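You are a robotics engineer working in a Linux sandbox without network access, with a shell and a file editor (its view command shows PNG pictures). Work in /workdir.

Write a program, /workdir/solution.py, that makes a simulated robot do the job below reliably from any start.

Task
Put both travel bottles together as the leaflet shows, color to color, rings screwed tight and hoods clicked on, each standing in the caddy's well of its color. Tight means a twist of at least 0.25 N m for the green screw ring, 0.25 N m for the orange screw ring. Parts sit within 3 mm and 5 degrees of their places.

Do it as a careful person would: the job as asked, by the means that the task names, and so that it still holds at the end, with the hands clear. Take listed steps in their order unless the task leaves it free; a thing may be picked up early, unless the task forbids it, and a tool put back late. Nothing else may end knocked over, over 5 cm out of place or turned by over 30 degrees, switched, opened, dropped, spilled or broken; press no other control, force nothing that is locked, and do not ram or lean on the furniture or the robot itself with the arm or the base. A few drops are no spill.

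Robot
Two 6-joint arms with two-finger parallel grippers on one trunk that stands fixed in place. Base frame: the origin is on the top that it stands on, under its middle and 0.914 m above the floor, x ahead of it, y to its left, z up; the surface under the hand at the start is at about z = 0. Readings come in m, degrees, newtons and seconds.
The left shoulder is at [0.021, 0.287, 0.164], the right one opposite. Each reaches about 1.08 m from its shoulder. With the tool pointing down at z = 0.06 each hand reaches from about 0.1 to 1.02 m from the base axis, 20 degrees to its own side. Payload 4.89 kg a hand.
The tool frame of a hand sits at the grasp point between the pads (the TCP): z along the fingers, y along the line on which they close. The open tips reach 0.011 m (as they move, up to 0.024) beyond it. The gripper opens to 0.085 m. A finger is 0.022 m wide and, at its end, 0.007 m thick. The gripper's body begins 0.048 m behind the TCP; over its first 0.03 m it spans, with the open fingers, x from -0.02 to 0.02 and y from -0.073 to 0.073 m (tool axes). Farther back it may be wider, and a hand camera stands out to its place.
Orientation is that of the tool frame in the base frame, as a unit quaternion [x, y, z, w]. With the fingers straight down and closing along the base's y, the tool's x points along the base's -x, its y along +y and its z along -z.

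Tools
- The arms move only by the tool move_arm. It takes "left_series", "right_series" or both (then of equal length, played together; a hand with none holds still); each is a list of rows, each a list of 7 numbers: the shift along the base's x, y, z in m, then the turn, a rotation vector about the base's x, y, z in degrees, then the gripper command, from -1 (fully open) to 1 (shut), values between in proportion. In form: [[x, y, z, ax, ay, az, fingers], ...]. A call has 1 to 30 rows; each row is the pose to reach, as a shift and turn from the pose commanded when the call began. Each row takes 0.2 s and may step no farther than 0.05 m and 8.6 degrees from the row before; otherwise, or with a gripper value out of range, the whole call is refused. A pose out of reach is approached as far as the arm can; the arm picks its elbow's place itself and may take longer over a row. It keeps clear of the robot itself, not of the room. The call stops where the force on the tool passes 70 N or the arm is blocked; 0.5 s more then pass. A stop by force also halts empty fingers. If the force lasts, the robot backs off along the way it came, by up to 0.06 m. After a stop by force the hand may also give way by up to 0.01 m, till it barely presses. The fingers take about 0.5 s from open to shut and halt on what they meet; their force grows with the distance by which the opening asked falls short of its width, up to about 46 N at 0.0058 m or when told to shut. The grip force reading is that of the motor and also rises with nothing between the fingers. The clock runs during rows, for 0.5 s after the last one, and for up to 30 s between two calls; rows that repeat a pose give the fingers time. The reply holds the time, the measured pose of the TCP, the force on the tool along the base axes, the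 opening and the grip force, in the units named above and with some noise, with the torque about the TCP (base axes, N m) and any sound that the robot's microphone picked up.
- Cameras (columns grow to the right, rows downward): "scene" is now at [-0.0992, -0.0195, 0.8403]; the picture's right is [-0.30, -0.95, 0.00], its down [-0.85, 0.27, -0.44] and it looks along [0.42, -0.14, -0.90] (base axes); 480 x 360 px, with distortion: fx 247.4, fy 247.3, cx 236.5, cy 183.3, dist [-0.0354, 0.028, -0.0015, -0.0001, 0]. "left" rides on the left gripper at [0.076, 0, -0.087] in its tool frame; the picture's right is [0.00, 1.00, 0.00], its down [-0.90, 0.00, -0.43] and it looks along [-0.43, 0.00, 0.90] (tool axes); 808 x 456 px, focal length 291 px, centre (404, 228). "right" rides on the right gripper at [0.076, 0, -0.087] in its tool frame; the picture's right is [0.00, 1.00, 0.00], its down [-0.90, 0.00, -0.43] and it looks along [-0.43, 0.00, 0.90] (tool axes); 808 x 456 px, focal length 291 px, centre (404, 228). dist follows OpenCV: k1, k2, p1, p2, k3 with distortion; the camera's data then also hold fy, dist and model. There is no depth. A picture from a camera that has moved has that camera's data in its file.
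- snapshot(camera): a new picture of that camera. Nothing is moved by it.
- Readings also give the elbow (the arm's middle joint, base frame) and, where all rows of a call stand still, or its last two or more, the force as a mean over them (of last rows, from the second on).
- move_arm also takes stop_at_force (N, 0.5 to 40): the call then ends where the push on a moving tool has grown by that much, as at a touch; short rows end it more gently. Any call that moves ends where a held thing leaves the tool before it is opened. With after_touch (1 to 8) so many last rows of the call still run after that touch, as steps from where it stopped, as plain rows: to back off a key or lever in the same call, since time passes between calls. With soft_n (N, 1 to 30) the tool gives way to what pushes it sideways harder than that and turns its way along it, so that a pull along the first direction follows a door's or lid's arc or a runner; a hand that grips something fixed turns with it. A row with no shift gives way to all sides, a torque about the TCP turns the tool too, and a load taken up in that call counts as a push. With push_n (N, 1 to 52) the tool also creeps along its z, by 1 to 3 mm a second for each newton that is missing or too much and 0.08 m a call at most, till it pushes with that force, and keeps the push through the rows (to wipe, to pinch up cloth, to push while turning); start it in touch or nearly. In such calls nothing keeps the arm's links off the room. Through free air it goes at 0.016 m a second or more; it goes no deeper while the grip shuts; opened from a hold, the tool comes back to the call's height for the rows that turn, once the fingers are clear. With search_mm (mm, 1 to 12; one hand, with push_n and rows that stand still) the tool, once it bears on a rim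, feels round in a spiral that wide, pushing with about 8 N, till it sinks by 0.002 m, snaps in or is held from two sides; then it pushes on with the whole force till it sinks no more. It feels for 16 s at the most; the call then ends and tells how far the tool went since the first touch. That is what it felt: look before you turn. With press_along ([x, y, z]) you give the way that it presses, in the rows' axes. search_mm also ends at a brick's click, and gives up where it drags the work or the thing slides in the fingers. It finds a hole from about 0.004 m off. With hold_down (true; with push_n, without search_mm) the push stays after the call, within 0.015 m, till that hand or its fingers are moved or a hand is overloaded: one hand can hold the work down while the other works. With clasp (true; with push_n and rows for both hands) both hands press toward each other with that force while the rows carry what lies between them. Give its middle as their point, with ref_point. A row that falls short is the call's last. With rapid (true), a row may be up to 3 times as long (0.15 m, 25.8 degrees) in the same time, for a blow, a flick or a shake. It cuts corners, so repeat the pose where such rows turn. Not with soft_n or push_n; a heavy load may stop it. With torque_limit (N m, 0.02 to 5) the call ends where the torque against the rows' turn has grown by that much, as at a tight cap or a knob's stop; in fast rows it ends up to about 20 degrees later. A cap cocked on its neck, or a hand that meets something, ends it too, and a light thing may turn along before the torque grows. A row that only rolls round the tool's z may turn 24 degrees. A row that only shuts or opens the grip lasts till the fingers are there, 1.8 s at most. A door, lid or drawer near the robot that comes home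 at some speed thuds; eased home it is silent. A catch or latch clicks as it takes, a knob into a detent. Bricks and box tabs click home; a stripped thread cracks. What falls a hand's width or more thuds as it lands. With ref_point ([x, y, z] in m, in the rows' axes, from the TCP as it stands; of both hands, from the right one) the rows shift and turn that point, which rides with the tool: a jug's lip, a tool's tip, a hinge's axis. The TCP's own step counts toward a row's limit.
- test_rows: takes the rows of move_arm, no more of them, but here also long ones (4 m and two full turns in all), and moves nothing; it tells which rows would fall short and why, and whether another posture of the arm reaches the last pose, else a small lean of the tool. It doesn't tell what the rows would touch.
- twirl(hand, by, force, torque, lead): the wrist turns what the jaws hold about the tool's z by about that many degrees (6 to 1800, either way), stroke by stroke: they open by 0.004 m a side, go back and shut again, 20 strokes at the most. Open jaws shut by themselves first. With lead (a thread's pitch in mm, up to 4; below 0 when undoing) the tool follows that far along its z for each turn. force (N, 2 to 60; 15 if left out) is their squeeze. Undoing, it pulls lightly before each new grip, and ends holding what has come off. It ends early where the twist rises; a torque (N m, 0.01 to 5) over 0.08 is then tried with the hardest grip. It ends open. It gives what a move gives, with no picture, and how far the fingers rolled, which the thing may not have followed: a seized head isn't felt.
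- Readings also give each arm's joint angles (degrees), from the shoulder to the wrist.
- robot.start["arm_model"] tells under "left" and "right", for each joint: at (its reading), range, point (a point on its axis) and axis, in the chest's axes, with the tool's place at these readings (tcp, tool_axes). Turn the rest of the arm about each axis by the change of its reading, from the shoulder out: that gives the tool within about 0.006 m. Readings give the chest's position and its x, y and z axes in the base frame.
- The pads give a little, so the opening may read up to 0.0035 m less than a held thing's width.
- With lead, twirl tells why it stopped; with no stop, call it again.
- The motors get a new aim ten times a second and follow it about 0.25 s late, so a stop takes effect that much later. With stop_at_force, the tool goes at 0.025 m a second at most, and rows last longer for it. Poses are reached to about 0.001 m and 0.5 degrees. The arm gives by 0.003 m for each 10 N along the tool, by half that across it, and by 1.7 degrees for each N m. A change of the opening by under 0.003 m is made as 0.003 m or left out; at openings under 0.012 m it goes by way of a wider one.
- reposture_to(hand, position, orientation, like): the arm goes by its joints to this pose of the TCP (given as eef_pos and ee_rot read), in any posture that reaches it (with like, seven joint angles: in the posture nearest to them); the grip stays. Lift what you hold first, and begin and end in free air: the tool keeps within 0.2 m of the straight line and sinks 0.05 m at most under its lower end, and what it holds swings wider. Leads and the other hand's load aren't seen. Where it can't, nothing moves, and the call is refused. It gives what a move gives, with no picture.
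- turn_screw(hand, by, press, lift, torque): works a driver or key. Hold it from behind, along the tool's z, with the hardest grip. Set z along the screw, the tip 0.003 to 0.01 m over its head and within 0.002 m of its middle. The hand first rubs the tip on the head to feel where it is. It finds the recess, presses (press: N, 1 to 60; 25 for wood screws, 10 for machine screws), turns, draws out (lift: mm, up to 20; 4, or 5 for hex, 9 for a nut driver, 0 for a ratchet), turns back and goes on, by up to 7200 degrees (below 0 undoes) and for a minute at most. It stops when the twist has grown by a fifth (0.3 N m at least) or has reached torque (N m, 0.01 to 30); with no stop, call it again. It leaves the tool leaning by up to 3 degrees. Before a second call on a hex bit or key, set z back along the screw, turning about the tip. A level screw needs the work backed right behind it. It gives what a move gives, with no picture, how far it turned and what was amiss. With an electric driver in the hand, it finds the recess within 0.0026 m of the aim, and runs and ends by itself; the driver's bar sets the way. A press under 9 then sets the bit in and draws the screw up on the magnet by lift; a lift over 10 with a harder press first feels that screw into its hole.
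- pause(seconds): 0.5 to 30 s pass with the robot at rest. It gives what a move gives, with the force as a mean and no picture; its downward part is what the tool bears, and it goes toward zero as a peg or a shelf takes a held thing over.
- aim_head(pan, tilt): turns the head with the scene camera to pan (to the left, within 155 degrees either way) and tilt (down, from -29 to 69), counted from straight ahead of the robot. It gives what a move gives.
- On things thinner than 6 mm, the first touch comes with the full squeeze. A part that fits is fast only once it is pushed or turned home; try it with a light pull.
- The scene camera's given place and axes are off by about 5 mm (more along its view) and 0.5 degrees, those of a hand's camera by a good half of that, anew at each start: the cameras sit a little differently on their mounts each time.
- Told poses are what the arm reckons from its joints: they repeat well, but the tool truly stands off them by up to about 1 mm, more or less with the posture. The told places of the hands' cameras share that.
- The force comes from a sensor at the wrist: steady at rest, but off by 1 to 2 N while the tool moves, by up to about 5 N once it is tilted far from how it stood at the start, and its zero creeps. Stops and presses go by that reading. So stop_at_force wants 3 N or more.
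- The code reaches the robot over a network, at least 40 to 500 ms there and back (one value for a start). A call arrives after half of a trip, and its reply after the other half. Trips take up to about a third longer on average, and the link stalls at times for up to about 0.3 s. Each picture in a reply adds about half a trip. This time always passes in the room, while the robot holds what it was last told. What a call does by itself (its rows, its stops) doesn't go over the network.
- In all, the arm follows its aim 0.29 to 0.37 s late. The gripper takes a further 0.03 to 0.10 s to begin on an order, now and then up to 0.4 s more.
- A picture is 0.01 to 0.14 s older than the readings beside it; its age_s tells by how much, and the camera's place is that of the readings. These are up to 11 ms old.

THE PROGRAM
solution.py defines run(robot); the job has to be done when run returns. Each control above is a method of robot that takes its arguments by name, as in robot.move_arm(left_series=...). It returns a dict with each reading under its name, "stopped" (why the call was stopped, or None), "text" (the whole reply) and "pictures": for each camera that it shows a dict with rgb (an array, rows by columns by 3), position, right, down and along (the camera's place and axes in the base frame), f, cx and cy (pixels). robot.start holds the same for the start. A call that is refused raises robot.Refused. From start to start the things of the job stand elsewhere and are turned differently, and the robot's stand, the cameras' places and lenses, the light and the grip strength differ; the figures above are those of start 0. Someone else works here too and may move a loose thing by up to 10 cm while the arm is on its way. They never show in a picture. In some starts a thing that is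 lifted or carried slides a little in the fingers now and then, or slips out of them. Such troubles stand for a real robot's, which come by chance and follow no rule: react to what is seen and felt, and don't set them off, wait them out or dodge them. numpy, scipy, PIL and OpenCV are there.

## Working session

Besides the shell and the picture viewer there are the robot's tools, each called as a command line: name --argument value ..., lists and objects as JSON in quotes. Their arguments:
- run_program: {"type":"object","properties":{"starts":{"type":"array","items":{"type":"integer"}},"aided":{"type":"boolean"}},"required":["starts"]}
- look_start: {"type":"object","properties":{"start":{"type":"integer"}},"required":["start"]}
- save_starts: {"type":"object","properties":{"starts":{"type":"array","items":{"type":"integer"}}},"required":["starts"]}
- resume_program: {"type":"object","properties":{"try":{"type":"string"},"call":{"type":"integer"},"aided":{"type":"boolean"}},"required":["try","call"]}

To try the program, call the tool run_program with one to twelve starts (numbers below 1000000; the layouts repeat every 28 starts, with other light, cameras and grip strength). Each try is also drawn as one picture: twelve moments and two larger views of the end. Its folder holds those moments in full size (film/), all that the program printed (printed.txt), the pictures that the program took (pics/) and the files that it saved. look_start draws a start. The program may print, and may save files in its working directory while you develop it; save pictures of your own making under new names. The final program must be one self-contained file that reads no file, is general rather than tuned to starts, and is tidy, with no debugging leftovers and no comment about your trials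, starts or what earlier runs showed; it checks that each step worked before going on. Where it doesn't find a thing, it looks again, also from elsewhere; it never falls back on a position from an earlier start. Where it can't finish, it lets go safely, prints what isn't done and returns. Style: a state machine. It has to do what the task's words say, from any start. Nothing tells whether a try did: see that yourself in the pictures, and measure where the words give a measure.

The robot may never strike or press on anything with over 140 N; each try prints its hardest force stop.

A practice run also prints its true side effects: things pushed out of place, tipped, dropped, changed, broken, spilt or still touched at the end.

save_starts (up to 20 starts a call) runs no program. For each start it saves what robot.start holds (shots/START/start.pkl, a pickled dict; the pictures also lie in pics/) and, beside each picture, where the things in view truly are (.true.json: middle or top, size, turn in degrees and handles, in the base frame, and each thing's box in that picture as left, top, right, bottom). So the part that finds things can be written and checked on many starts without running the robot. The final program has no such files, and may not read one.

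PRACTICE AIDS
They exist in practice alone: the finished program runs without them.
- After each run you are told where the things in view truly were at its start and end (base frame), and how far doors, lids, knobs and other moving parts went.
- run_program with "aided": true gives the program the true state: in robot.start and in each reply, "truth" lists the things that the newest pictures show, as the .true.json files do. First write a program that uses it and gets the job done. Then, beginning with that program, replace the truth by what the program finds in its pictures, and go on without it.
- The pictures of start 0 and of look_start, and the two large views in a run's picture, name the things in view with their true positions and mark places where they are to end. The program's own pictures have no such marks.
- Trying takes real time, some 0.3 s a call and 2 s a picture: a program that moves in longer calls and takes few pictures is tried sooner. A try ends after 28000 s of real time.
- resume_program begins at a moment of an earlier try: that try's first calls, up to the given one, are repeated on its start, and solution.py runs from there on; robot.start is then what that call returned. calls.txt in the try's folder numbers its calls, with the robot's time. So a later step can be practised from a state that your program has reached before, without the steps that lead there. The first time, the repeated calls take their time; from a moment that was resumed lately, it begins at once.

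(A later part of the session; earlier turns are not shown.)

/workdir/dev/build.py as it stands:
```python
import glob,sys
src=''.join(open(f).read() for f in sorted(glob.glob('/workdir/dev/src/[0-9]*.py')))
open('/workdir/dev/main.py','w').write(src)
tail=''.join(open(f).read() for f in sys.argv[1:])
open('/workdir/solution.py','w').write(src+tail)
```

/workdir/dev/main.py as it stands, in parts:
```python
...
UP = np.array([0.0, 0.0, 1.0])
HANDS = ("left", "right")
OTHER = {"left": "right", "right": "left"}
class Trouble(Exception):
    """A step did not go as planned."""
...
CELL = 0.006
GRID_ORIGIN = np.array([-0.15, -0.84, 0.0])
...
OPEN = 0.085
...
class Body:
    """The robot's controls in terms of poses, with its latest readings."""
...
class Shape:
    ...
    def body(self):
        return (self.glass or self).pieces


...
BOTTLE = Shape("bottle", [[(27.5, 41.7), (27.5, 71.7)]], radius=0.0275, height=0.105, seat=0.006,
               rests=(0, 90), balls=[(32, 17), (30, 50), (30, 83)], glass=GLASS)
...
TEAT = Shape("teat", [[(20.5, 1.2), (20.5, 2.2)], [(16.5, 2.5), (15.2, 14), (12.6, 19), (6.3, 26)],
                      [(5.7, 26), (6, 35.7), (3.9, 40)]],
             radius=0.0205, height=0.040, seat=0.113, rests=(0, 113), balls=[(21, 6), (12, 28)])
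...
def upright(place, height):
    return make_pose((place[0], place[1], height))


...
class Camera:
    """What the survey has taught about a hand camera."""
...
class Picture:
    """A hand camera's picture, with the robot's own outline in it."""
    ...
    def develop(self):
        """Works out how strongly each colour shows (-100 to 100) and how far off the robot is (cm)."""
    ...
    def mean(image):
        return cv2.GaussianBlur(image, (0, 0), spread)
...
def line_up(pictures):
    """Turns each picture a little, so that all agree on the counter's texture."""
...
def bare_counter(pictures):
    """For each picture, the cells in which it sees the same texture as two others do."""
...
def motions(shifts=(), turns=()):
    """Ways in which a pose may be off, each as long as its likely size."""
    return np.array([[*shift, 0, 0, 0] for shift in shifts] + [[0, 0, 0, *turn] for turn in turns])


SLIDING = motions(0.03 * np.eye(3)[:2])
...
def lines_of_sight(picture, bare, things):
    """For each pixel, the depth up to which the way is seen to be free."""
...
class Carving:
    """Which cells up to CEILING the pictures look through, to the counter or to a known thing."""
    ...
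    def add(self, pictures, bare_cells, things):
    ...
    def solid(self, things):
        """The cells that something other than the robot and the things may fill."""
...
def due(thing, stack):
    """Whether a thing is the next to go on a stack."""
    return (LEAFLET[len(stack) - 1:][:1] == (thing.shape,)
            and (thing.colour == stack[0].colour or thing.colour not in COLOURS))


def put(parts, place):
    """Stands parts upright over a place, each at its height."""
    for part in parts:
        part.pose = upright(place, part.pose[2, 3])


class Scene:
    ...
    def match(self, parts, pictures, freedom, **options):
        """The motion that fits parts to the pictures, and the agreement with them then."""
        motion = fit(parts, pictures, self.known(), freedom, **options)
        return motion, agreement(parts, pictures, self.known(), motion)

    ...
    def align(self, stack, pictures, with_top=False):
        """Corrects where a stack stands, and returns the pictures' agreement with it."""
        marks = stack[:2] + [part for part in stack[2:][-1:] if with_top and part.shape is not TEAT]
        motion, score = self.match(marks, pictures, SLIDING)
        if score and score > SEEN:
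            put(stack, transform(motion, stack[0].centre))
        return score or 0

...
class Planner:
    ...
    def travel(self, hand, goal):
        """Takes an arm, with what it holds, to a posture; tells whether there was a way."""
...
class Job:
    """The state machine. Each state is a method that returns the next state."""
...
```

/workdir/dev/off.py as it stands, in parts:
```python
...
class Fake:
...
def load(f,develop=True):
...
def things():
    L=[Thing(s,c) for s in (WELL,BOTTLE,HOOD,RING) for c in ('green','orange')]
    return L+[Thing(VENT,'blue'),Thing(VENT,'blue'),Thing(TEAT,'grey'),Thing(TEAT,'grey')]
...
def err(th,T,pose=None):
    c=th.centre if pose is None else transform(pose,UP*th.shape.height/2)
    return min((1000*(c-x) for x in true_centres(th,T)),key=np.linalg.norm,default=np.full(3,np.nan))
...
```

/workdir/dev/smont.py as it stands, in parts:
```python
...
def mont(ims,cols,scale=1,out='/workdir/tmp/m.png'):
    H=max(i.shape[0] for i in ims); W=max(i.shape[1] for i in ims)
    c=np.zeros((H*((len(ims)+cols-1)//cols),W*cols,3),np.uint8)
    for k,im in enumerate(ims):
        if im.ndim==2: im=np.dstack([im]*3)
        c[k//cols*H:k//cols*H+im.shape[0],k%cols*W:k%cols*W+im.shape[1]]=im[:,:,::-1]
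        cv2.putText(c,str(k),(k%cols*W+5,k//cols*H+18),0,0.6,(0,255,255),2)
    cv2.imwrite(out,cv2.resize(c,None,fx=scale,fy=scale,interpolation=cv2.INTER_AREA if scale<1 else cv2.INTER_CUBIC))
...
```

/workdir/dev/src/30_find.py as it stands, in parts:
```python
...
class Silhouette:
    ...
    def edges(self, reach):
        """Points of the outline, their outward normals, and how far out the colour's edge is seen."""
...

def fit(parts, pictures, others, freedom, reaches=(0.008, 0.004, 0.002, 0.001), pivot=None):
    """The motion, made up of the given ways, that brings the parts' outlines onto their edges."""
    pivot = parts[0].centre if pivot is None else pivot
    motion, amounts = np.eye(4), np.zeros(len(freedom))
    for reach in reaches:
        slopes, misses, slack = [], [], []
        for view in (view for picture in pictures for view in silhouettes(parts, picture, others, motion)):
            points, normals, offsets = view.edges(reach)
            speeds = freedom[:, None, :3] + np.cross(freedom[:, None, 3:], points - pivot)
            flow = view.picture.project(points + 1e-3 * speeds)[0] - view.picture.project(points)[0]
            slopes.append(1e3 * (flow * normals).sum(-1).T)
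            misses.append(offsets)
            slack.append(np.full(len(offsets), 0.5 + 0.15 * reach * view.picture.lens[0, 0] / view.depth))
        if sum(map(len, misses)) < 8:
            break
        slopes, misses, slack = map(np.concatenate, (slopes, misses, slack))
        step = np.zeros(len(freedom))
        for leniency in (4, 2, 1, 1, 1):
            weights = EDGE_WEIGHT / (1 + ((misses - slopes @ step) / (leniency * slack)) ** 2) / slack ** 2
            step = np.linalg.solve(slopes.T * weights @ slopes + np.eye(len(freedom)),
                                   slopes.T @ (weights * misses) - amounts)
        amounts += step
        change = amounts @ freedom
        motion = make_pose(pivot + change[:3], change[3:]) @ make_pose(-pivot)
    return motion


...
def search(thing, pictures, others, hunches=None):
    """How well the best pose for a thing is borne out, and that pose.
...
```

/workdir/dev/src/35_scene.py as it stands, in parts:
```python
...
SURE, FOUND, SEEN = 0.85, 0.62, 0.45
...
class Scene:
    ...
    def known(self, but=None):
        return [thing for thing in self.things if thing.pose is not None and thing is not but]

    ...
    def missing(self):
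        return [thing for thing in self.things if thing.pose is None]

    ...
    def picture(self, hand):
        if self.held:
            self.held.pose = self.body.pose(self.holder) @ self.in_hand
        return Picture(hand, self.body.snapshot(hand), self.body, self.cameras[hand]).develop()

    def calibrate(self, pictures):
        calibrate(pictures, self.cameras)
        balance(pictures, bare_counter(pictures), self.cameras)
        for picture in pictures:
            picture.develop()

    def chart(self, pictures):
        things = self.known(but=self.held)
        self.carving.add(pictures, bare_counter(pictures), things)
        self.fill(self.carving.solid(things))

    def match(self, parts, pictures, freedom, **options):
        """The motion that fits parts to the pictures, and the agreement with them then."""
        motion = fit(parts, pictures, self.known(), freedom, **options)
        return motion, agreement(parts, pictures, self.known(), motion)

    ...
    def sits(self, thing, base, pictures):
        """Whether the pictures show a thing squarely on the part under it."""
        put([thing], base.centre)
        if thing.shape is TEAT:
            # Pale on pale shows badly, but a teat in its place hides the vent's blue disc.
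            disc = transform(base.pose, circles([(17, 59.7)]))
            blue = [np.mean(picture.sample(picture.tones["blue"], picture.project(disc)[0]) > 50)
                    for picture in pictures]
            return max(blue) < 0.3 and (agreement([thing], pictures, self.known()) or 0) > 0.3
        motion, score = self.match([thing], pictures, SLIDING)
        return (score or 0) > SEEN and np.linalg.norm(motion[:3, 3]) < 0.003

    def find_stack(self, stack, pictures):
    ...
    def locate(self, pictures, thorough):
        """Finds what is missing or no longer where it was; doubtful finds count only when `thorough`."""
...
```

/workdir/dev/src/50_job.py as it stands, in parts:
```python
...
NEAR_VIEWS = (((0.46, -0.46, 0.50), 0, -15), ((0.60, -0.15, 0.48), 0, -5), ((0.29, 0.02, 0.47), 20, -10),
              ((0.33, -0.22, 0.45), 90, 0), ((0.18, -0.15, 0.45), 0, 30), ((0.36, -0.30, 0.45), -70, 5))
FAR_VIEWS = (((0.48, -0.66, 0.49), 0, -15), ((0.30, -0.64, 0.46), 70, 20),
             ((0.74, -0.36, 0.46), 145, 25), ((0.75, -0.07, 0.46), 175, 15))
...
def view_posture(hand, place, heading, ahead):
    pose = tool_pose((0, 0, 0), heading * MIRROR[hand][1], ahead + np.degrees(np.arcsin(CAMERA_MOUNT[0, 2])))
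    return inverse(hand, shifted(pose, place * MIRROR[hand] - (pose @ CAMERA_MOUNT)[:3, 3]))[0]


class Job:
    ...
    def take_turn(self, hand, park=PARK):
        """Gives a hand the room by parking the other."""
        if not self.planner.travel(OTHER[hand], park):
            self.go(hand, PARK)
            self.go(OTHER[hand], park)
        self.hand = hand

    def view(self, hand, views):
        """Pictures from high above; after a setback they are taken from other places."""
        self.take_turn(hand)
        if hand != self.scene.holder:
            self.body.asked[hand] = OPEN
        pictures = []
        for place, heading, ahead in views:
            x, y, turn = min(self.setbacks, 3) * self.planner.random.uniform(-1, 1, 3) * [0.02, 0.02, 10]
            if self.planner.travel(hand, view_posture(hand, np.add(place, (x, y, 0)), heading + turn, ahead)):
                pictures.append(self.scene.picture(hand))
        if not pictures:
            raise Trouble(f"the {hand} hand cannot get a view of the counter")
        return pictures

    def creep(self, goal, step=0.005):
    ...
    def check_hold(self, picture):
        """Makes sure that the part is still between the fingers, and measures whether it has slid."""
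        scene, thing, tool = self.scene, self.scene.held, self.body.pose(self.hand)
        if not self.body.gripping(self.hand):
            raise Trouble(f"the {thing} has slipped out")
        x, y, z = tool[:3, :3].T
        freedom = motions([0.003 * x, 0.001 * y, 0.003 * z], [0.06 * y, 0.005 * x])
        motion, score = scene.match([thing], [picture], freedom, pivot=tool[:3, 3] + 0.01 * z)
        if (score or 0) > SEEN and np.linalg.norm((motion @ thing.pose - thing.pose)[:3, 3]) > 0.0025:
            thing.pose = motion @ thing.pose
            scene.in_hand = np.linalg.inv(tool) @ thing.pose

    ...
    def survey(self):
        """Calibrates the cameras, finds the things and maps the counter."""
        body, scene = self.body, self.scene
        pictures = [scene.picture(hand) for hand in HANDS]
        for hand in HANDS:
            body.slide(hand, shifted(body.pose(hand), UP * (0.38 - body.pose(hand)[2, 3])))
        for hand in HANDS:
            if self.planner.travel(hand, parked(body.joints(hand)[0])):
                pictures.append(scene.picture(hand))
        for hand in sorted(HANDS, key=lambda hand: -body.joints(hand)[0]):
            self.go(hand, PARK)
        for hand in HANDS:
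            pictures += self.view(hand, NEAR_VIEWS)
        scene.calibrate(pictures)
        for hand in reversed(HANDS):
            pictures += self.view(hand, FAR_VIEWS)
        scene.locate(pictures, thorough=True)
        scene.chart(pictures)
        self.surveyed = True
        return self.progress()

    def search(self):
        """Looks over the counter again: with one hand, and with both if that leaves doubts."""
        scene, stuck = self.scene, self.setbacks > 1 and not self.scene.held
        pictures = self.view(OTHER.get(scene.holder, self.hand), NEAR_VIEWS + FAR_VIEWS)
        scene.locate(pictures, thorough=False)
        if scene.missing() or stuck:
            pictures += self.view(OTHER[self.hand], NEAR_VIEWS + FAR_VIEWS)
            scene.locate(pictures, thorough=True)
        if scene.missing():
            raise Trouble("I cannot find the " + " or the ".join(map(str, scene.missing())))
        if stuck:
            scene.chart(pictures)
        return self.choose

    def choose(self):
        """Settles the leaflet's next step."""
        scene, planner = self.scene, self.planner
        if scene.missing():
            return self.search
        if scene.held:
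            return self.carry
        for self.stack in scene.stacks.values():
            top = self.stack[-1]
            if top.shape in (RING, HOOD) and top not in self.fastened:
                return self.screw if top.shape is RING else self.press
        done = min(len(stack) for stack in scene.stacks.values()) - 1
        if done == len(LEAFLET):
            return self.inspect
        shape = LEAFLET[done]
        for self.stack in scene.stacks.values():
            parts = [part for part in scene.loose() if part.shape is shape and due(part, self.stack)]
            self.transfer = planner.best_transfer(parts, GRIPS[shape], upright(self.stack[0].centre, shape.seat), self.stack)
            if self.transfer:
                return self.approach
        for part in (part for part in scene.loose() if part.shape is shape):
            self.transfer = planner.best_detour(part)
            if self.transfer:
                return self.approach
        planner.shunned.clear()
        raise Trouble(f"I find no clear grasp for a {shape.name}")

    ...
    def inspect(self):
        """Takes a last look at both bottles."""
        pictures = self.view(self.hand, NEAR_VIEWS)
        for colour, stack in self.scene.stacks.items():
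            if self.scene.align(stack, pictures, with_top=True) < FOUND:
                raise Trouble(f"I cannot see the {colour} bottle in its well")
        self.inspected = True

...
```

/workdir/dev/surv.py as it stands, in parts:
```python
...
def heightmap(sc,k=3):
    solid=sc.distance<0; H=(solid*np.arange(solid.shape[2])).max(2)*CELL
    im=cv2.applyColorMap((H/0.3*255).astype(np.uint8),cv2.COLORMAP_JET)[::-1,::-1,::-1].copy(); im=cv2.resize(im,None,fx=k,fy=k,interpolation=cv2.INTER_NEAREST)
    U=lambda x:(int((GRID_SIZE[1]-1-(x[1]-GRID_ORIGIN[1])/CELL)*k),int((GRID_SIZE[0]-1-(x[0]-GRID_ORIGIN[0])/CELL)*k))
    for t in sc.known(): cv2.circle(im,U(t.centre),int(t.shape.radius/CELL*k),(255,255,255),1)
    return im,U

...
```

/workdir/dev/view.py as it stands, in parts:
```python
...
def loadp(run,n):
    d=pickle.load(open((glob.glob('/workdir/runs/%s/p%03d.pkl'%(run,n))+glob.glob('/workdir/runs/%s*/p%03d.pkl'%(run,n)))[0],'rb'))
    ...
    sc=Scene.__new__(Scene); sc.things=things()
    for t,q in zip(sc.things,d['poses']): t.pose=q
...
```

```bash
cd /workdir; cat > tmp/t51.py <<'EOF'
import sys; sys.path.insert(0,'/workdir/dev')
from view import *
from collections import defaultdict
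R=defaultdict(list)
for run in sorted(glob.glob('/workdir/runs/02[234]_*')):
    for f in sorted(glob.glob(run+'/p*.pkl')):
        d=pickle.load(open(f,'rb'))
        if d['state']!='seat' or d['held'] is None or not d['truth']: continue
        p,sc=loadp(run.split('/')[-1],int(f[-7:-4])); th=sc.held; T=p.truth
        st=min(sc.stacks.values(),key=lambda s:np.linalg.norm((s[0].centre-th.centre)[:2]))
        if not due(th,st) or th.tilt>0.5: continue
        tool=p.tool; x,y,z=tool[:3,:3].T; h=np.cross(y,UP)
        ref=st[min(1,len(st)-1)]; top=[q for q in st[2:][-1:] if q.shape is not TEAT]
        mm,ss=sc.match(st[:2]+top,[p],SLIDING); es=err(ref,T,mm@ref.pose)
        V={'kin':None,'xy':motions([0.003*h,0.001*y]),'xy2':motions([0.002*h,0.002*y]),'xyz':motions([0.003*x,0.001*y,0.003*z]),'xyz1':motions([0.001*h,0.001*y,0.003*UP]),'5':motions([0.003*x,0.001*y,0.003*z],[0.06*y,0.005*x])}
        for k,fr in V.items():
            m,s=(np.eye(4),1) if fr is None else sc.match([th],[p],fr,pivot=tool[:3,3]+0.01*z)
            eb=err(th,T,m@th.pose)
            R[th.shape.name,k].append((np.linalg.norm((es-eb)[:2]),eb[2],s or 0))
for k,v in sorted(R.items()):
    v=np.array(v); v=v[~np.isnan(v[:,0])]
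    print(k,len(v),'rms %.2f'%np.sqrt(np.mean(v[:,0]**2)),'top',np.sort(v[:,0])[-4:].round(1),'z mean %.1f sd %.1f'%(v[:,1].mean(),v[:,1].std()),np.sort(v[:,1])[[0,1,-2,-1]].round(1),'min score',np.sort(v[:,2])[:2].round(2))
EOF
OMP_NUM_THREADS=1 python3 tmp/t51.py
```

```text
('bottle', '5') 37 rms 0.78 top [1.1 1.2 1.3 1.5] z mean 0.5 sd 0.8 [-1.  -0.9  1.7  1.8] min score [0.   0.61]
('bottle', 'kin') 37 rms 1.49 top [2.1 2.1 2.2 2.3] z mean 0.0 sd 0.4 [-0.9 -0.8  0.7  1.1] min score [1. 1.]
('bottle', 'xy') 37 rms 0.74 top [1.1 1.1 1.1 1.3] z mean 0.0 sd 0.4 [-0.9 -0.8  0.7  1.1] min score [0.   0.61]
('bottle', 'xy2') 37 rms 0.73 top [1.1 1.1 1.1 1.3] z mean 0.0 sd 0.4 [-0.9 -0.8  0.7  1.1] min score [0.   0.61]
('bottle', 'xyz') 37 rms 0.73 top [1.  1.1 1.2 1.4] z mean -0.4 sd 0.8 [-2.7 -1.8  0.7  1.7] min score [0.   0.61]
('bottle', 'xyz1') 37 rms 0.71 top [1.  1.  1.2 1.4] z mean -0.5 sd 0.9 [-2.4 -2.3  0.9  1.3] min score [0.  0.6]
('hood', '5') 28 rms 1.53 top [2.6 2.6 2.9 3.6] z mean -1.3 sd 1.2 [-4.9 -3.   0.3  0.7] min score [0.79 0.8 ]
('hood', 'kin') 28 rms 1.70 top [2.3 2.7 2.7 2.7] z mean -0.3 sd 0.7 [-2.3 -1.5  0.7  0.7] min score [1. 1.]
('hood', 'xy') 28 rms 1.49 top [1.8 2.7 3.2 3.9] z mean -0.3 sd 0.7 [-2.3 -1.5  0.7  0.7] min score [0.79 0.79]
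('hood', 'xy2') 28 rms 1.66 top [2.5 2.9 3.  4.1] z mean -0.3 sd 0.7 [-2.3 -1.5  0.7  0.7] min score [0.79 0.79]
('hood', 'xyz') 28 rms 1.49 top [2.3 2.4 2.9 3.6] z mean -1.4 sd 1.0 [-4.6 -2.6  0.4  0.5] min score [0.79 0.8 ]
('hood', 'xyz1') 28 rms 1.45 top [2.2 2.3 2.8 3.5] z mean -1.3 sd 1.0 [-4.6 -2.4  0.2  0.5] min score [0.79 0.79]
('ring', '5') 28 rms 1.05 top [1.6 1.7 1.7 2.7] z mean -0.3 sd 0.7 [-1.9 -1.6  0.8  1. ] min score [0.8  0.82]
('ring', 'kin') 28 rms 1.42 top [2.1 2.5 2.6 2.7] z mean -0.1 sd 0.3 [-0.6 -0.6  0.4  0.4] min score [1. 1.]
('ring', 'xy') 28 rms 1.13 top [1.6 1.6 2.  2.6] z mean -0.1 sd 0.3 [-0.6 -0.6  0.4  0.4] min score [0.79 0.81]
('ring', 'xy2') 28 rms 1.13 top [1.6 1.7 2.  2.6] z mean -0.1 sd 0.3 [-0.6 -0.6  0.4  0.4] min score [0.79 0.81]
('ring', 'xyz') 28 rms 1.06 top [1.5 1.5 1.9 2.7] z mean -0.1 sd 0.7 [-1.5 -1.4  0.9  1.1] min score [0.79 0.81]
('ring', 'xyz1') 28 rms 1.04 top [1.3 1.6 1.9 2.7] z mean -0.1 sd 0.7 [-1.5 -1.1  0.9  1.1] min score [0.79 0.81]
('teat', '5') 31 rms 1.21 top [1.7 2.1 2.3 2.3] z mean -0.6 sd 1.5 [-2.4 -2.3  3.6  4.4] min score [0.63 0.67]
('teat', 'kin') 31 rms 1.61 top [2.5 2.6 2.8 2.9] z mean -0.3 sd 0.8 [-2.5 -2.2  0.6  1.1] min score [1. 1.]
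('teat', 'xy') 31 rms 0.98 top [1.6 1.7 1.8 1.9] z mean -0.3 sd 0.8 [-2.5 -2.2  0.6  1.1] min score [0.62 0.67]
('teat', 'xy2') 31 rms 0.99 top [1.6 1.7 1.9 2. ] z mean -0.3 sd 0.8 [-2.5 -2.2  0.6  1.1] min score [0.62 0.67]
('teat', 'xyz') 31 rms 1.14 top [1.6 1.6 2.3 2.7] z mean -0.4 sd 1.4 [-2.5 -2.2  3.7  4.5] min score [0.62 0.67]
('teat', 'xyz1') 31 rms 1.11 top [1.7 1.9 2.  2.5] z mean -0.8 sd 1.2 [-2.4 -2.3  1.6  3.3] min score [0.62 0.67]
('vent', '5') 33 rms 0.98 top [1.4 1.6 1.6 2.1] z mean 0.1 sd 0.5 [-0.9 -0.9  0.9  1.2] min score [0.71 0.76]
('vent', 'kin') 33 rms 1.20 top [1.7 1.8 2.1 2.5] z mean 0.6 sd 1.3 [-0.6 -0.4  4.9  5.5] min score [1. 1.]
('vent', 'xy') 33 rms 1.21 top [1.9 2.2 2.2 2.7] z mean 0.6 sd 1.3 [-0.6 -0.4  4.9  5.5] min score [0.7  0.75]
('vent', 'xy2') 33 rms 1.21 top [1.9 2.2 2.3 2.7] z mean 0.6 sd 1.3 [-0.6 -0.4  4.9  5.5] min score [0.7  0.76]
('vent', 'xyz') 33 rms 1.00 top [1.6 1.7 1.7 2.1] z mean 0.2 sd 0.5 [-1.  -0.8  0.9  1.3] min score [0.71 0.76]
('vent', 'xyz1') 33 rms 0.96 top [1.6 1.6 1.7 2.1] z mean -0.0 sd 0.7 [-1.8 -1.3  1.2  1.4] min score [0.7  0.76]
```

```bash
cd /workdir; cat > tmp/t52.py <<'EOF'
import sys; sys.path.insert(0,'/workdir/dev')
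from view import *
from collections import defaultdict
R=defaultdict(list)
for run in sorted(glob.glob('/workdir/runs/02[234]_*')):
    fs=sorted(glob.glob(run+'/p*.pkl'))
    for f,g in zip(fs,fs[1:]):
        d=pickle.load(open(f,'rb'))
        if d['state']!='seat' or d['held'] is None: continue
        e=pickle.load(open(g,'rb'))
        if e['state']!='verify': continue
        for k in ('skip','align'):
            p,sc=loadp(run.split('/')[-1],int(g[-7:-4])); th=sc.things[d['held']]
            st=min(sc.stacks.values(),key=lambda s:np.linalg.norm((s[0].centre-th.centre)[:2]))
            if th.shape is TEAT: continue
            th.pose=upright(st[0].centre,th.shape.seat)
            if k=='align': sc.align(st,[p],with_top=True)
            put([th],st[-1].centre)
            m,s=sc.match([th],[p],SLIDING)
            R[th.shape.name,k].append((1000*np.linalg.norm(m[:3,3]),s or 0))
for k,v in sorted(R.items()):
    v=np.array(v); print(k,len(v),'rms %.2f'%np.sqrt(np.mean(v[:,0]**2)),'top',np.sort(v[:,0])[-5:].round(1),'min score',np.sort(v[:,1])[:3].round(2))
EOF
OMP_NUM_THREADS=1 python3 tmp/t52.py
```

```text
('bottle', 'align') 37 rms 1.34 top [1.8 2.3 3.1 3.3 3.4] min score [0.   0.7  0.81]
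('bottle', 'skip') 37 rms 1.38 top [1.9 2.1 2.2 2.4 2.4] min score [0.   0.7  0.81]
('hood', 'align') 28 rms 1.30 top [1.4 1.4 1.5 1.5 3.9] min score [0.8  0.87 0.88]
('hood', 'skip') 28 rms 1.76 top [2.7 2.8 3.1 3.9 3.9] min score [0.79 0.87 0.88]
('ring', 'align') 28 rms 0.87 top [1.2 1.2 1.3 1.3 1.6] min score [0.73 0.86 0.87]
('ring', 'skip') 28 rms 1.53 top [2.4 2.4 2.7 2.8 2.9] min score [0.73 0.87 0.87]
('vent', 'align') 33 rms 0.89 top [1.3 1.3 1.6 1.6 1.7] min score [0.96 0.97 0.98]
('vent', 'skip') 33 rms 1.19 top [1.7 1.8 1.9 2.1 2.2] min score [0.96 0.97 0.98]
```

```bash
cd /workdir; python3 - <<'EOF'
import re
p='dev/src/50_job.py'; s=open(p).read()
s=s.replace('''    def view(self, hand, views):
        """Pictures from high above; after a setback they are taken from other places."""
        self.take_turn(hand)
        if hand != self.scene.holder:
            self.body.asked[hand] = OPEN
        pictures = []
        for place, heading, ahead in views:
            x, y, turn = min(self.setbacks, 3) * self.planner.random.uniform(-1, 1, 3) * [0.02, 0.02, 10]
            if self.planner.travel(hand, view_posture(hand, np.add(place, (x, y, 0)), heading + turn, ahead)):
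                pictures.append(self.scene.picture(hand))
        if not pictures:
            raise Trouble(f"the {hand} hand cannot get a view of the counter")
        return pictures
''','''    def view(self, hand, views, pictures):
        """Adds pictures from high above; after a setback they are taken from other places."""
        self.take_turn(hand)
        if hand != self.scene.holder:
            self.body.asked[hand] = OPEN
        for place, heading, ahead in views:
            x, y, turn = min(self.setbacks, 3) * self.planner.random.uniform(-1, 1, 3) * [0.02, 0.02, 10]
            if self.planner.travel(hand, view_posture(hand, np.add(place, (x, y, 0)), heading + turn, ahead)):
                pictures.append(self.scene.picture(hand))
        if not pictures:
            raise Trouble(f"the {hand} hand cannot get a view of the counter")
''')
s=s.replace('''        x, y, z = tool[:3, :3].T
        freedom = motions([0.003 * x, 0.001 * y, 0.003 * z], [0.06 * y, 0.005 * x])
        motion, score = scene.match([thing], [picture], freedom, pivot=tool[:3, 3] + 0.01 * z)
        if (score or 0) > SEEN and np.linalg.norm((motion @ thing.pose - thing.pose)[:3, 3]) > 0.0025:
''','''        sideways = [0.001 * tool[:3, 1], 0.003 * np.cross(tool[:3, 1], UP)]
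        motion, score = scene.match([thing], [picture], motions([*sideways, 0.003 * UP]))
        if motion[2, 3] > -0.0015:
            motion, score = scene.match([thing], [picture], motions(sideways))
        if (score or 0) > SEEN:
''')
s=s.replace('''            pictures += self.view(hand, NEAR_VIEWS)
        scene.calibrate(pictures)
        for hand in reversed(HANDS):
            pictures += self.view(hand, FAR_VIEWS)
''','''            self.view(hand, NEAR_VIEWS, pictures)
        scene.calibrate(pictures)
        # The far views swing the shoulders round, so what stands beside them has to be known first.
        scene.locate(pictures, thorough=True)
        for hand in reversed(HANDS):
            self.view(hand, FAR_VIEWS, pictures)
''')
a=s.index('    def search(self):'); b=s.index('    def choose(self):')
s=s[:a]+'''    def search(self):
        """Looks over the counter again, from more and more places while doubts are left."""
        scene, stuck = self.scene, self.setbacks > 1 and not self.scene.held
        first, pictures = OTHER.get(scene.holder, self.hand), []
        rounds = zip((first, OTHER[first], OTHER[first], first), 2 * [NEAR_VIEWS] + 2 * [FAR_VIEWS])
        for count, (hand, views) in enumerate(rounds):
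            self.view(hand, views, pictures)
            scene.locate(pictures, thorough=count > 0)
            if not scene.missing() and not stuck:
                return self.choose
        if scene.missing():
            raise Trouble("I cannot find the " + " or the ".join(map(str, scene.missing())))
        scene.chart(pictures)
        return self.choose

'''+s[b:]
s=s.replace('''        pictures = self.view(self.hand, NEAR_VIEWS)
        for colour''','''        pictures = []
        self.view(self.hand, NEAR_VIEWS, pictures)
        for colour''')
open(p,'w').write(s)
p='dev/src/35_scene.py'; s=open(p).read()
s=s.replace('''np.linalg.norm(motion[:3, 3]) < 0.003
''','''np.linalg.norm(motion[:3, 3]) < (0.005 if thing.shape is BOTTLE else 0.003)
''')
s=s.replace('''    def match(self, parts, pictures, freedom, **options):
        """The motion that fits parts to the pictures, and the agreement with them then."""
        motion = fit(parts, pictures, self.known(), freedom, **options)
''','''    def match(self, parts, pictures, freedom):
        """The motion that fits parts to the pictures, and the agreement with them then."""
        motion = fit(parts, pictures, self.known(), freedom)
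''')
open(p,'w').write(s)
p='dev/src/30_find.py'; s=open(p).read()
s=s.replace('''def fit(parts, pictures, others, freedom, reaches=(0.008, 0.004, 0.002, 0.001), pivot=None):
    """The motion, made up of the given ways, that brings the parts' outlines onto their edges."""
    pivot = parts[0].centre if pivot is None else pivot
    motion, amounts = np.eye(4), np.zeros(len(freedom))
    for reach in reaches:
''','''def fit(parts, pictures, others, freedom):
    """The motion, made up of the given ways, that brings the parts' outlines onto their edges."""
    pivot, motion, amounts = parts[0].centre, np.eye(4), np.zeros(len(freedom))
    for reach in (0.008, 0.004, 0.002, 0.001):
''')
open(p,'w').write(s)
EOF
python3 dev/build.py dev/tail_log.py; cat tmp/t46.py; ls runs/024_start2/*.pkl | tr '\n' ' ' | sed 's#runs/024_start2/##g'; grep -v '^   ' runs/024_start2/log.txt | head -60
```

```text
import sys; sys.path.insert(0,'/workdir/dev'); sys.path.insert(0,'/workdir/tmp')
from surv import *
from t43 import feas
ims=[]
for name in sys.argv[1:]:
    f=[f for f in RUNS if rname(f)==name][0]
    pics,sc,T,bare=located(f); sc.fill(carve(pics,bare,sc.known())); L=leaflet_points(T)
    im,U=heightmap(sc,3)
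    for x in L[10::11]: cv2.circle(im,U(x),1,(255,0,255),-1)
    cv2.putText(im,name,(40,18),0,0.6,(255,255,255),2); ims.append(im)
    print(name,[s[0].centre.round(3) for s in sc.stacks.values()],feas(sc),flush=True)
mont(ims,2,1,out='/workdir/tmp/m.png')
p001.pkl p002.pkl p003.pkl p004.pkl p005.pkl p006.pkl p007.pkl p008.pkl p009.pkl p010.pkl p011.pkl p012.pkl p013.pkl p014.pkl p015.pkl p016.pkl p017.pkl p018.pkl p019.pkl p020.pkl p021.pkl p022.pkl p023.pkl p024.pkl p025.pkl p026.pkl p027.pkl p028.pkl p029.pkl p030.pkl p031.pkl p032.pkl p033.pkl p034.pkl p035.pkl p036.pkl p037.pkl p038.pkl p039.pkl p040.pkl p041.pkl p042.pkl p043.pkl p044.pkl p045.pkl p046.pkl p047.pkl p048.pkl p049.pkl p050.pkl p051.pkl p052.pkl p053.pkl p054.pkl p055.pkl p056.pkl p057.pkl p058.pkl p059.pkl p060.pkl p061.pkl p062.pkl s051.pkl s070.pkl s085.pkl s097.pkl s108.pkl s119.pkl s130.pkl s141.pkl s152.pkl s163.pkl s174.pkl s185.pkl SURVEY #0 real 0
CHOOSE #51 real 538
APPROACH #51 real 547
GRASP #55 real 581
CARRY #62 real 597
SEAT #63 real 602
VERIFY #69 real 619
CHOOSE #70 real 620
APPROACH #70 real 624
GRASP #74 real 635
CARRY #81 real 651
SET_DOWN #82 real 656
CHOOSE #85 real 671
APPROACH #85 real 674
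GRASP #87 real 680
CARRY #94 real 695
SET_DOWN #94 real 695
CHOOSE #97 real 708
APPROACH #97 real 712
GRASP #98 real 716
CARRY #105 real 730
SET_DOWN #105 real 730
CHOOSE #108 real 744
APPROACH #108 real 748
GRASP #109 real 751
CARRY #116 real 768
SET_DOWN #116 real 768
CHOOSE #119 real 782
APPROACH #119 real 786
GRASP #120 real 791
CARRY #127 real 807
SET_DOWN #127 real 807
CHOOSE #130 real 822
APPROACH #130 real 825
GRASP #131 real 829
CARRY #138 real 845
SET_DOWN #138 real 845
CHOOSE #141 real 860
APPROACH #141 real 864
GRASP #142 real 869
CARRY #149 real 885
SET_DOWN #149 real 885
CHOOSE #152 real 900
APPROACH #152 real 903
GRASP #153 real 907
CARRY #160 real 922
SET_DOWN #160 real 922
CHOOSE #163 real 937
APPROACH #163 real 940
GRASP #164 real 944
CARRY #171 real 960
SET_DOWN #171 real 960
CHOOSE #174 real 973
APPROACH #174 real 976
GRASP #175 real 980
CARRY #182 real 995
SET_DOWN #182 real 995
CHOOSE #185 real 1010
APPROACH #185 real 1013
GRASP #186 real 1017
```

```bash
cd /workdir; cat > dev/st.py <<'EOF'
"""A saved state as a Job."""
from surv import *
def state(f):
    d=pickle.load(open(f,'rb')); r=dict(d['reading']); job=Job(Fake(r)); sc=job.scene
    for h,(m,g) in d['cams'].items(): sc.cameras[h].mount,sc.cameras[h].gain=m,g
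    for t,p in zip(sc.things,d['poses']): t.pose=p
    sc.stacks={c:[sc.things[i] for i in st] for c,st in d['stacks'].items()}; job.fastened={sc.things[i] for i in d['fastened']}
    sc.distance=d['distance'].astype(np.float32); job.hand=d['hand']; job.surveyed=True; job.body.asked=d['asked']
    return job
def pictures(run,first,last):
    pics=[]; cams=loadp(run,last)[0].d['cams']; cams={h:Camera(*cams[h]) for h in HANDS}
    for n in range(first,last+1):
        d=pickle.load(open('/workdir/runs/%s/p%03d.pkl'%(run,n),'rb'))
        p=Picture(d['hand'],d['pic'],Body(Fake(d['reading'])),cams[d['hand']]).develop(); p.truth=d['truth']; p.reading=d['reading']; p.state=d['state']; pics.append(p)
    T=list({(t['name'],round(t['centre'][0]*25),round(t['centre'][1]*25)):t for p in pics for t in p.truth or [] if 'centre' in t and 'size' in t}.values())
    return pics,cams,T
EOF
cat > tmp/t53.py <<'EOF'
import sys; sys.path.insert(0,'/workdir/dev')
from st import *
job=state('/workdir/runs/024_start2/s051.pkl'); sc=job.scene
im,U=heightmap(sc,3)
pics,cams,T=pictures('024_start2',1,24); print([p.state for p in pics])
for t in T: print(t['name'],np.round(t['centre'],3),t['size'],t.get('yaw'))
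mont([im,pics[5].rgb,pics[16].rgb,pics[17].rgb],2,1,out='/workdir/tmp/m.png')
EOF
OMP_NUM_THREADS=1 python3 tmp/t53.py
```

```text
['survey', 'survey', 'survey', 'survey', 'survey', 'survey', 'survey', 'survey', 'survey', 'survey', 'survey', 'survey', 'survey', 'survey', 'survey', 'survey', 'survey', 'survey', 'survey', 'survey', 'survey', 'survey', 'survey', 'survey']
bottle caddy [ 0.498 -0.031  0.019] [0.19, 0.09, 0.038] -166.0
green travel bottle [ 0.514 -0.398  0.053] [0.055, 0.055, 0.105] 158.0
bottle vent [ 0.14  -0.242  0.036] [0.041, 0.041, 0.073] -93.0
bottle teat [ 0.276 -0.001  0.02 ] [0.041, 0.041, 0.04] 79.0
orange travel bottle [0.253 0.089 0.053] [0.055, 0.055, 0.105] 48.0
bottle vent [ 0.315 -0.215  0.036] [0.041, 0.041, 0.073] -76.0
bottle teat [0.23  0.182 0.02 ] [0.041, 0.041, 0.04] 151.0
green screw ring [ 0.229 -0.24   0.01 ] [0.057, 0.057, 0.019] 158.0
green bottle hood [ 0.29  -0.117  0.028] [0.059, 0.059, 0.056] 131.0
orange screw ring [0.247 0.274 0.01 ] [0.057, 0.057, 0.019] 107.0
orange bottle hood [ 0.353 -0.456  0.028] [0.059, 0.059, 0.056] 88.0
scanner cradle plug [0.68  0.08  0.068] [0.026, 0.045, 0.045] 90.0
card terminal plug [0.68  0.3   0.068] [0.026, 0.045, 0.045] 90.0
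stretch wrap roll [ 0.75  -0.35   0.075] [0.08, 0.08, 0.15] 90.0
label printer plug [ 0.68  -0.16   0.068] [0.026, 0.045, 0.045] 90.0
bottle leaflet [0.412 0.346 0.133] [0.42, 0.193, 0.265] -91.0
pothos cutting [ 0.496 -0.786  0.115] [0.197, 0.227, 0.215] 90.0
packing tape roll [ 0.78  -0.47   0.024] [0.108, 0.108, 0.048] 90.0
drying stand [ 0.43  -0.275  0.034] [0.12, 0.06, 0.068] -90.0
sealed water bottle [0.65  0.54  0.101] [0.062, 0.062, 0.201] 90.0
glass plant bowl [ 0.495 -0.8    0.063] [0.135, 0.132, 0.125] 90.0
chocolate cookie [ 0.318 -0.832  0.011] [0.072, 0.072, 0.011] 90.0
paper plate [ 0.31  -0.825  0.01 ] [0.18, 0.18, 0.02] 90.0
```

View /workdir/tmp/m.png

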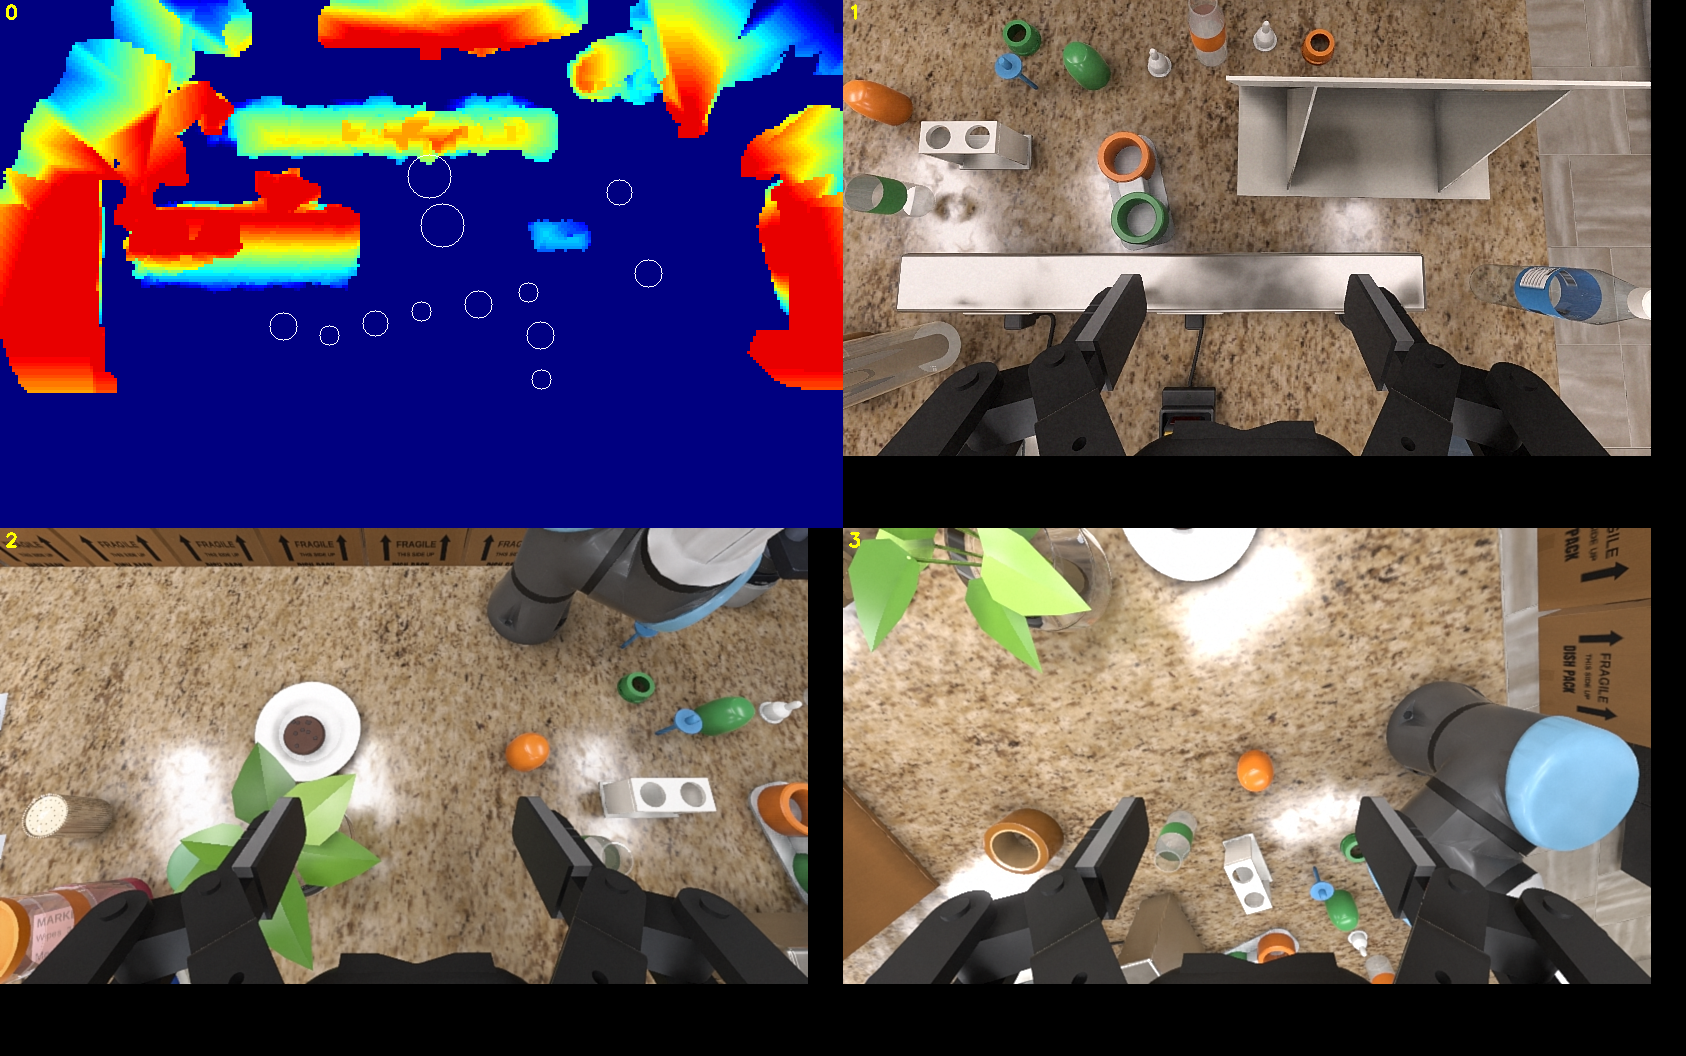

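```bash
cd /workdir; cat > tmp/t54.py <<'EOF'
import sys; sys.path.insert(0,'/workdir/dev')
from st import *
job=state('/workdir/runs/024_start2/s051.pkl'); sc=job.scene
pics,cams,T=pictures('024_start2',1,24); line_up(pics); bare=bare_counter(pics)
c=Carving(); c.add(pics,bare,sc.known()); solid=c.solid(sc.known())
pickle.dump((c,solid),open('/workdir/tmp/c2.pkl','wb'))
for y in (-0.02,0.1):
    j=int(round((y-GRID_ORIGIN[1])/CELL)); i0=int((0.5-GRID_ORIGIN[0])/CELL)
    print('y',y,'x from',GRID_ORIGIN[0]+i0*CELL)
    for k in range(38,-1,-1):
        print('%3d '%(k*6),''.join(('#' if c.free[i,j,k]==0 else '+') if solid[i,j,k] else (str(min(9,c.free[i,j,k])) if c.free[i,j,k] else '.') for i in range(i0,i0+40)))
ims=[]
for n in (5,11,18,19,22,23):
    p=pics[n]; s=lines_of_sight(p,bare[n],sc.known()); im=p.rgb.copy(); im[s>0]=(0.6*im[s>0]+[0,0,100]).astype(np.uint8); ims.append(im)
mont(ims,2,0.9,out='/workdir/tmp/m.png')
EOF
OMP_NUM_THREADS=1 python3 tmp/t54.py
```

```text
y -0.02 x from 0.498
228  344445555555544443322+2211......11123234
222  444445555555544443322++2111.....11.23234
216  4444455555545444433221+111......11122334
210  444445555554544443321+++111.....12133334
204  434455555555443333321+#+11111..112243334
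198  44445555555444333221++##+11111.122243344
192  44445555544444333311+###++1111112.332344
186  444555555444443333+++####+11++.12.312344
180  4445555444444423++++######+22+#11.112344
174  4454444444444333+++#######+11++111111154
168  555344344444343+++#########+1++111111555
162  55544334444334+#+###########+++211112455
156  33343444455354+++###########+++111112555
150  44444553454454+++##########++++111112455
144  6555445445445++++##########+1++211112445
138  6665556555444++############+++2211112334
132  7666567666544++###########+2++2232112334
126  98776676655543++##########+2++2234222334
120  99898886655433++##########+2221225333334
114  99999998866433++##########+2321134545344
108  999999987765433+##+#######+2311134365544
102  999999997765543++#+######++3211134345565
 96  999999998755543+++++#####+34211123345666
 90  999999998655554+++++#####+33211333556699
 84  9999999997655543++++#####+33111333466778
 78  9999999877765544211######333112334467777
 72  9999999888886554211#####1332112334457777
 66  9999999888888653311#####1232112434445666
 60  9999999888888864311##1##1332.12333445666
 54  9999998888888885311#11##2432.13333455667
 48  9999988888888877411#11#12432113333455567
 42  9999988888888878711##1#13332123333445557
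 36  9999888888888987751##111333.224433444456
 30  9999888888899887763##111333.234444555555
 24  99998888999998777642#112333.234444455555
 18  999988999999987776522#123321234443455555
 12  9999999999998877754222233322224443455555
  6  99999999999987777433##133311234433455555
  0  99999999999887777511##344211234433455555
y 0.1 x from 0.498
228  3333344455554456532213331112232221122123
222  3333344455554455533233321112233221132223
216  4444444455554445433333411112224311232223
210  4444555555545443423334221112224321233233
204  4444555665555444312333222111224322222244
198  4444555665555444311122112112223323322244
192  444555666655544431111+112212222322432244
186  44455566665554433111+#+11222232333333354
180  44455566666554443211+##+1222342333333554
174  4445556666555543321+####+122333221323555
168  4455556666555544321+#####+13333223445566
162  445555666555554332++######+2443223445566
156  445555666555554432+########++44213445466
150  44555566655555443++#########+44213444666
144  44555666555555544+++########++1224443666
138  4455566655555554++++########+++123433666
132  4555666555555554+++#########+++113334666
126  4555666555555554+++#########++#+12245666
120  45556665555555543+++#######++##+22344766
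114  455566555555555431++#######+++##+2336777
108  555666555555555332++#######+++##+3336779
102  6656665555555554+++#######+++###+3434776
 96  7666655555555534++########+++###++334677
 90  7677655555555533++#####+#######++++35667
 84  7677755555555433++####++##########++4566
 78  777766555555533321#####1##1#######134566
 72  877766655555333321#######11#######115566
 66  887766655554333331######111#######114566
 60  887666665553333331######111#######113465
 54  998777766553333331######111#######113445
 48  9998888876433333311####1111########23345
 42  9999999997544433311####113#########23335
 36  9999999996665553311#####12#########23335
 30  9999999986666555321#####121########23345
 24  9999999966666655321#####22#########13345
 18  9999999977776654321####133#########23355
 12  9999999877777774331###1233#########23555
  6  9999999777777776431###1332#########23455
  0  9999999777777776521##11331#########13555
```

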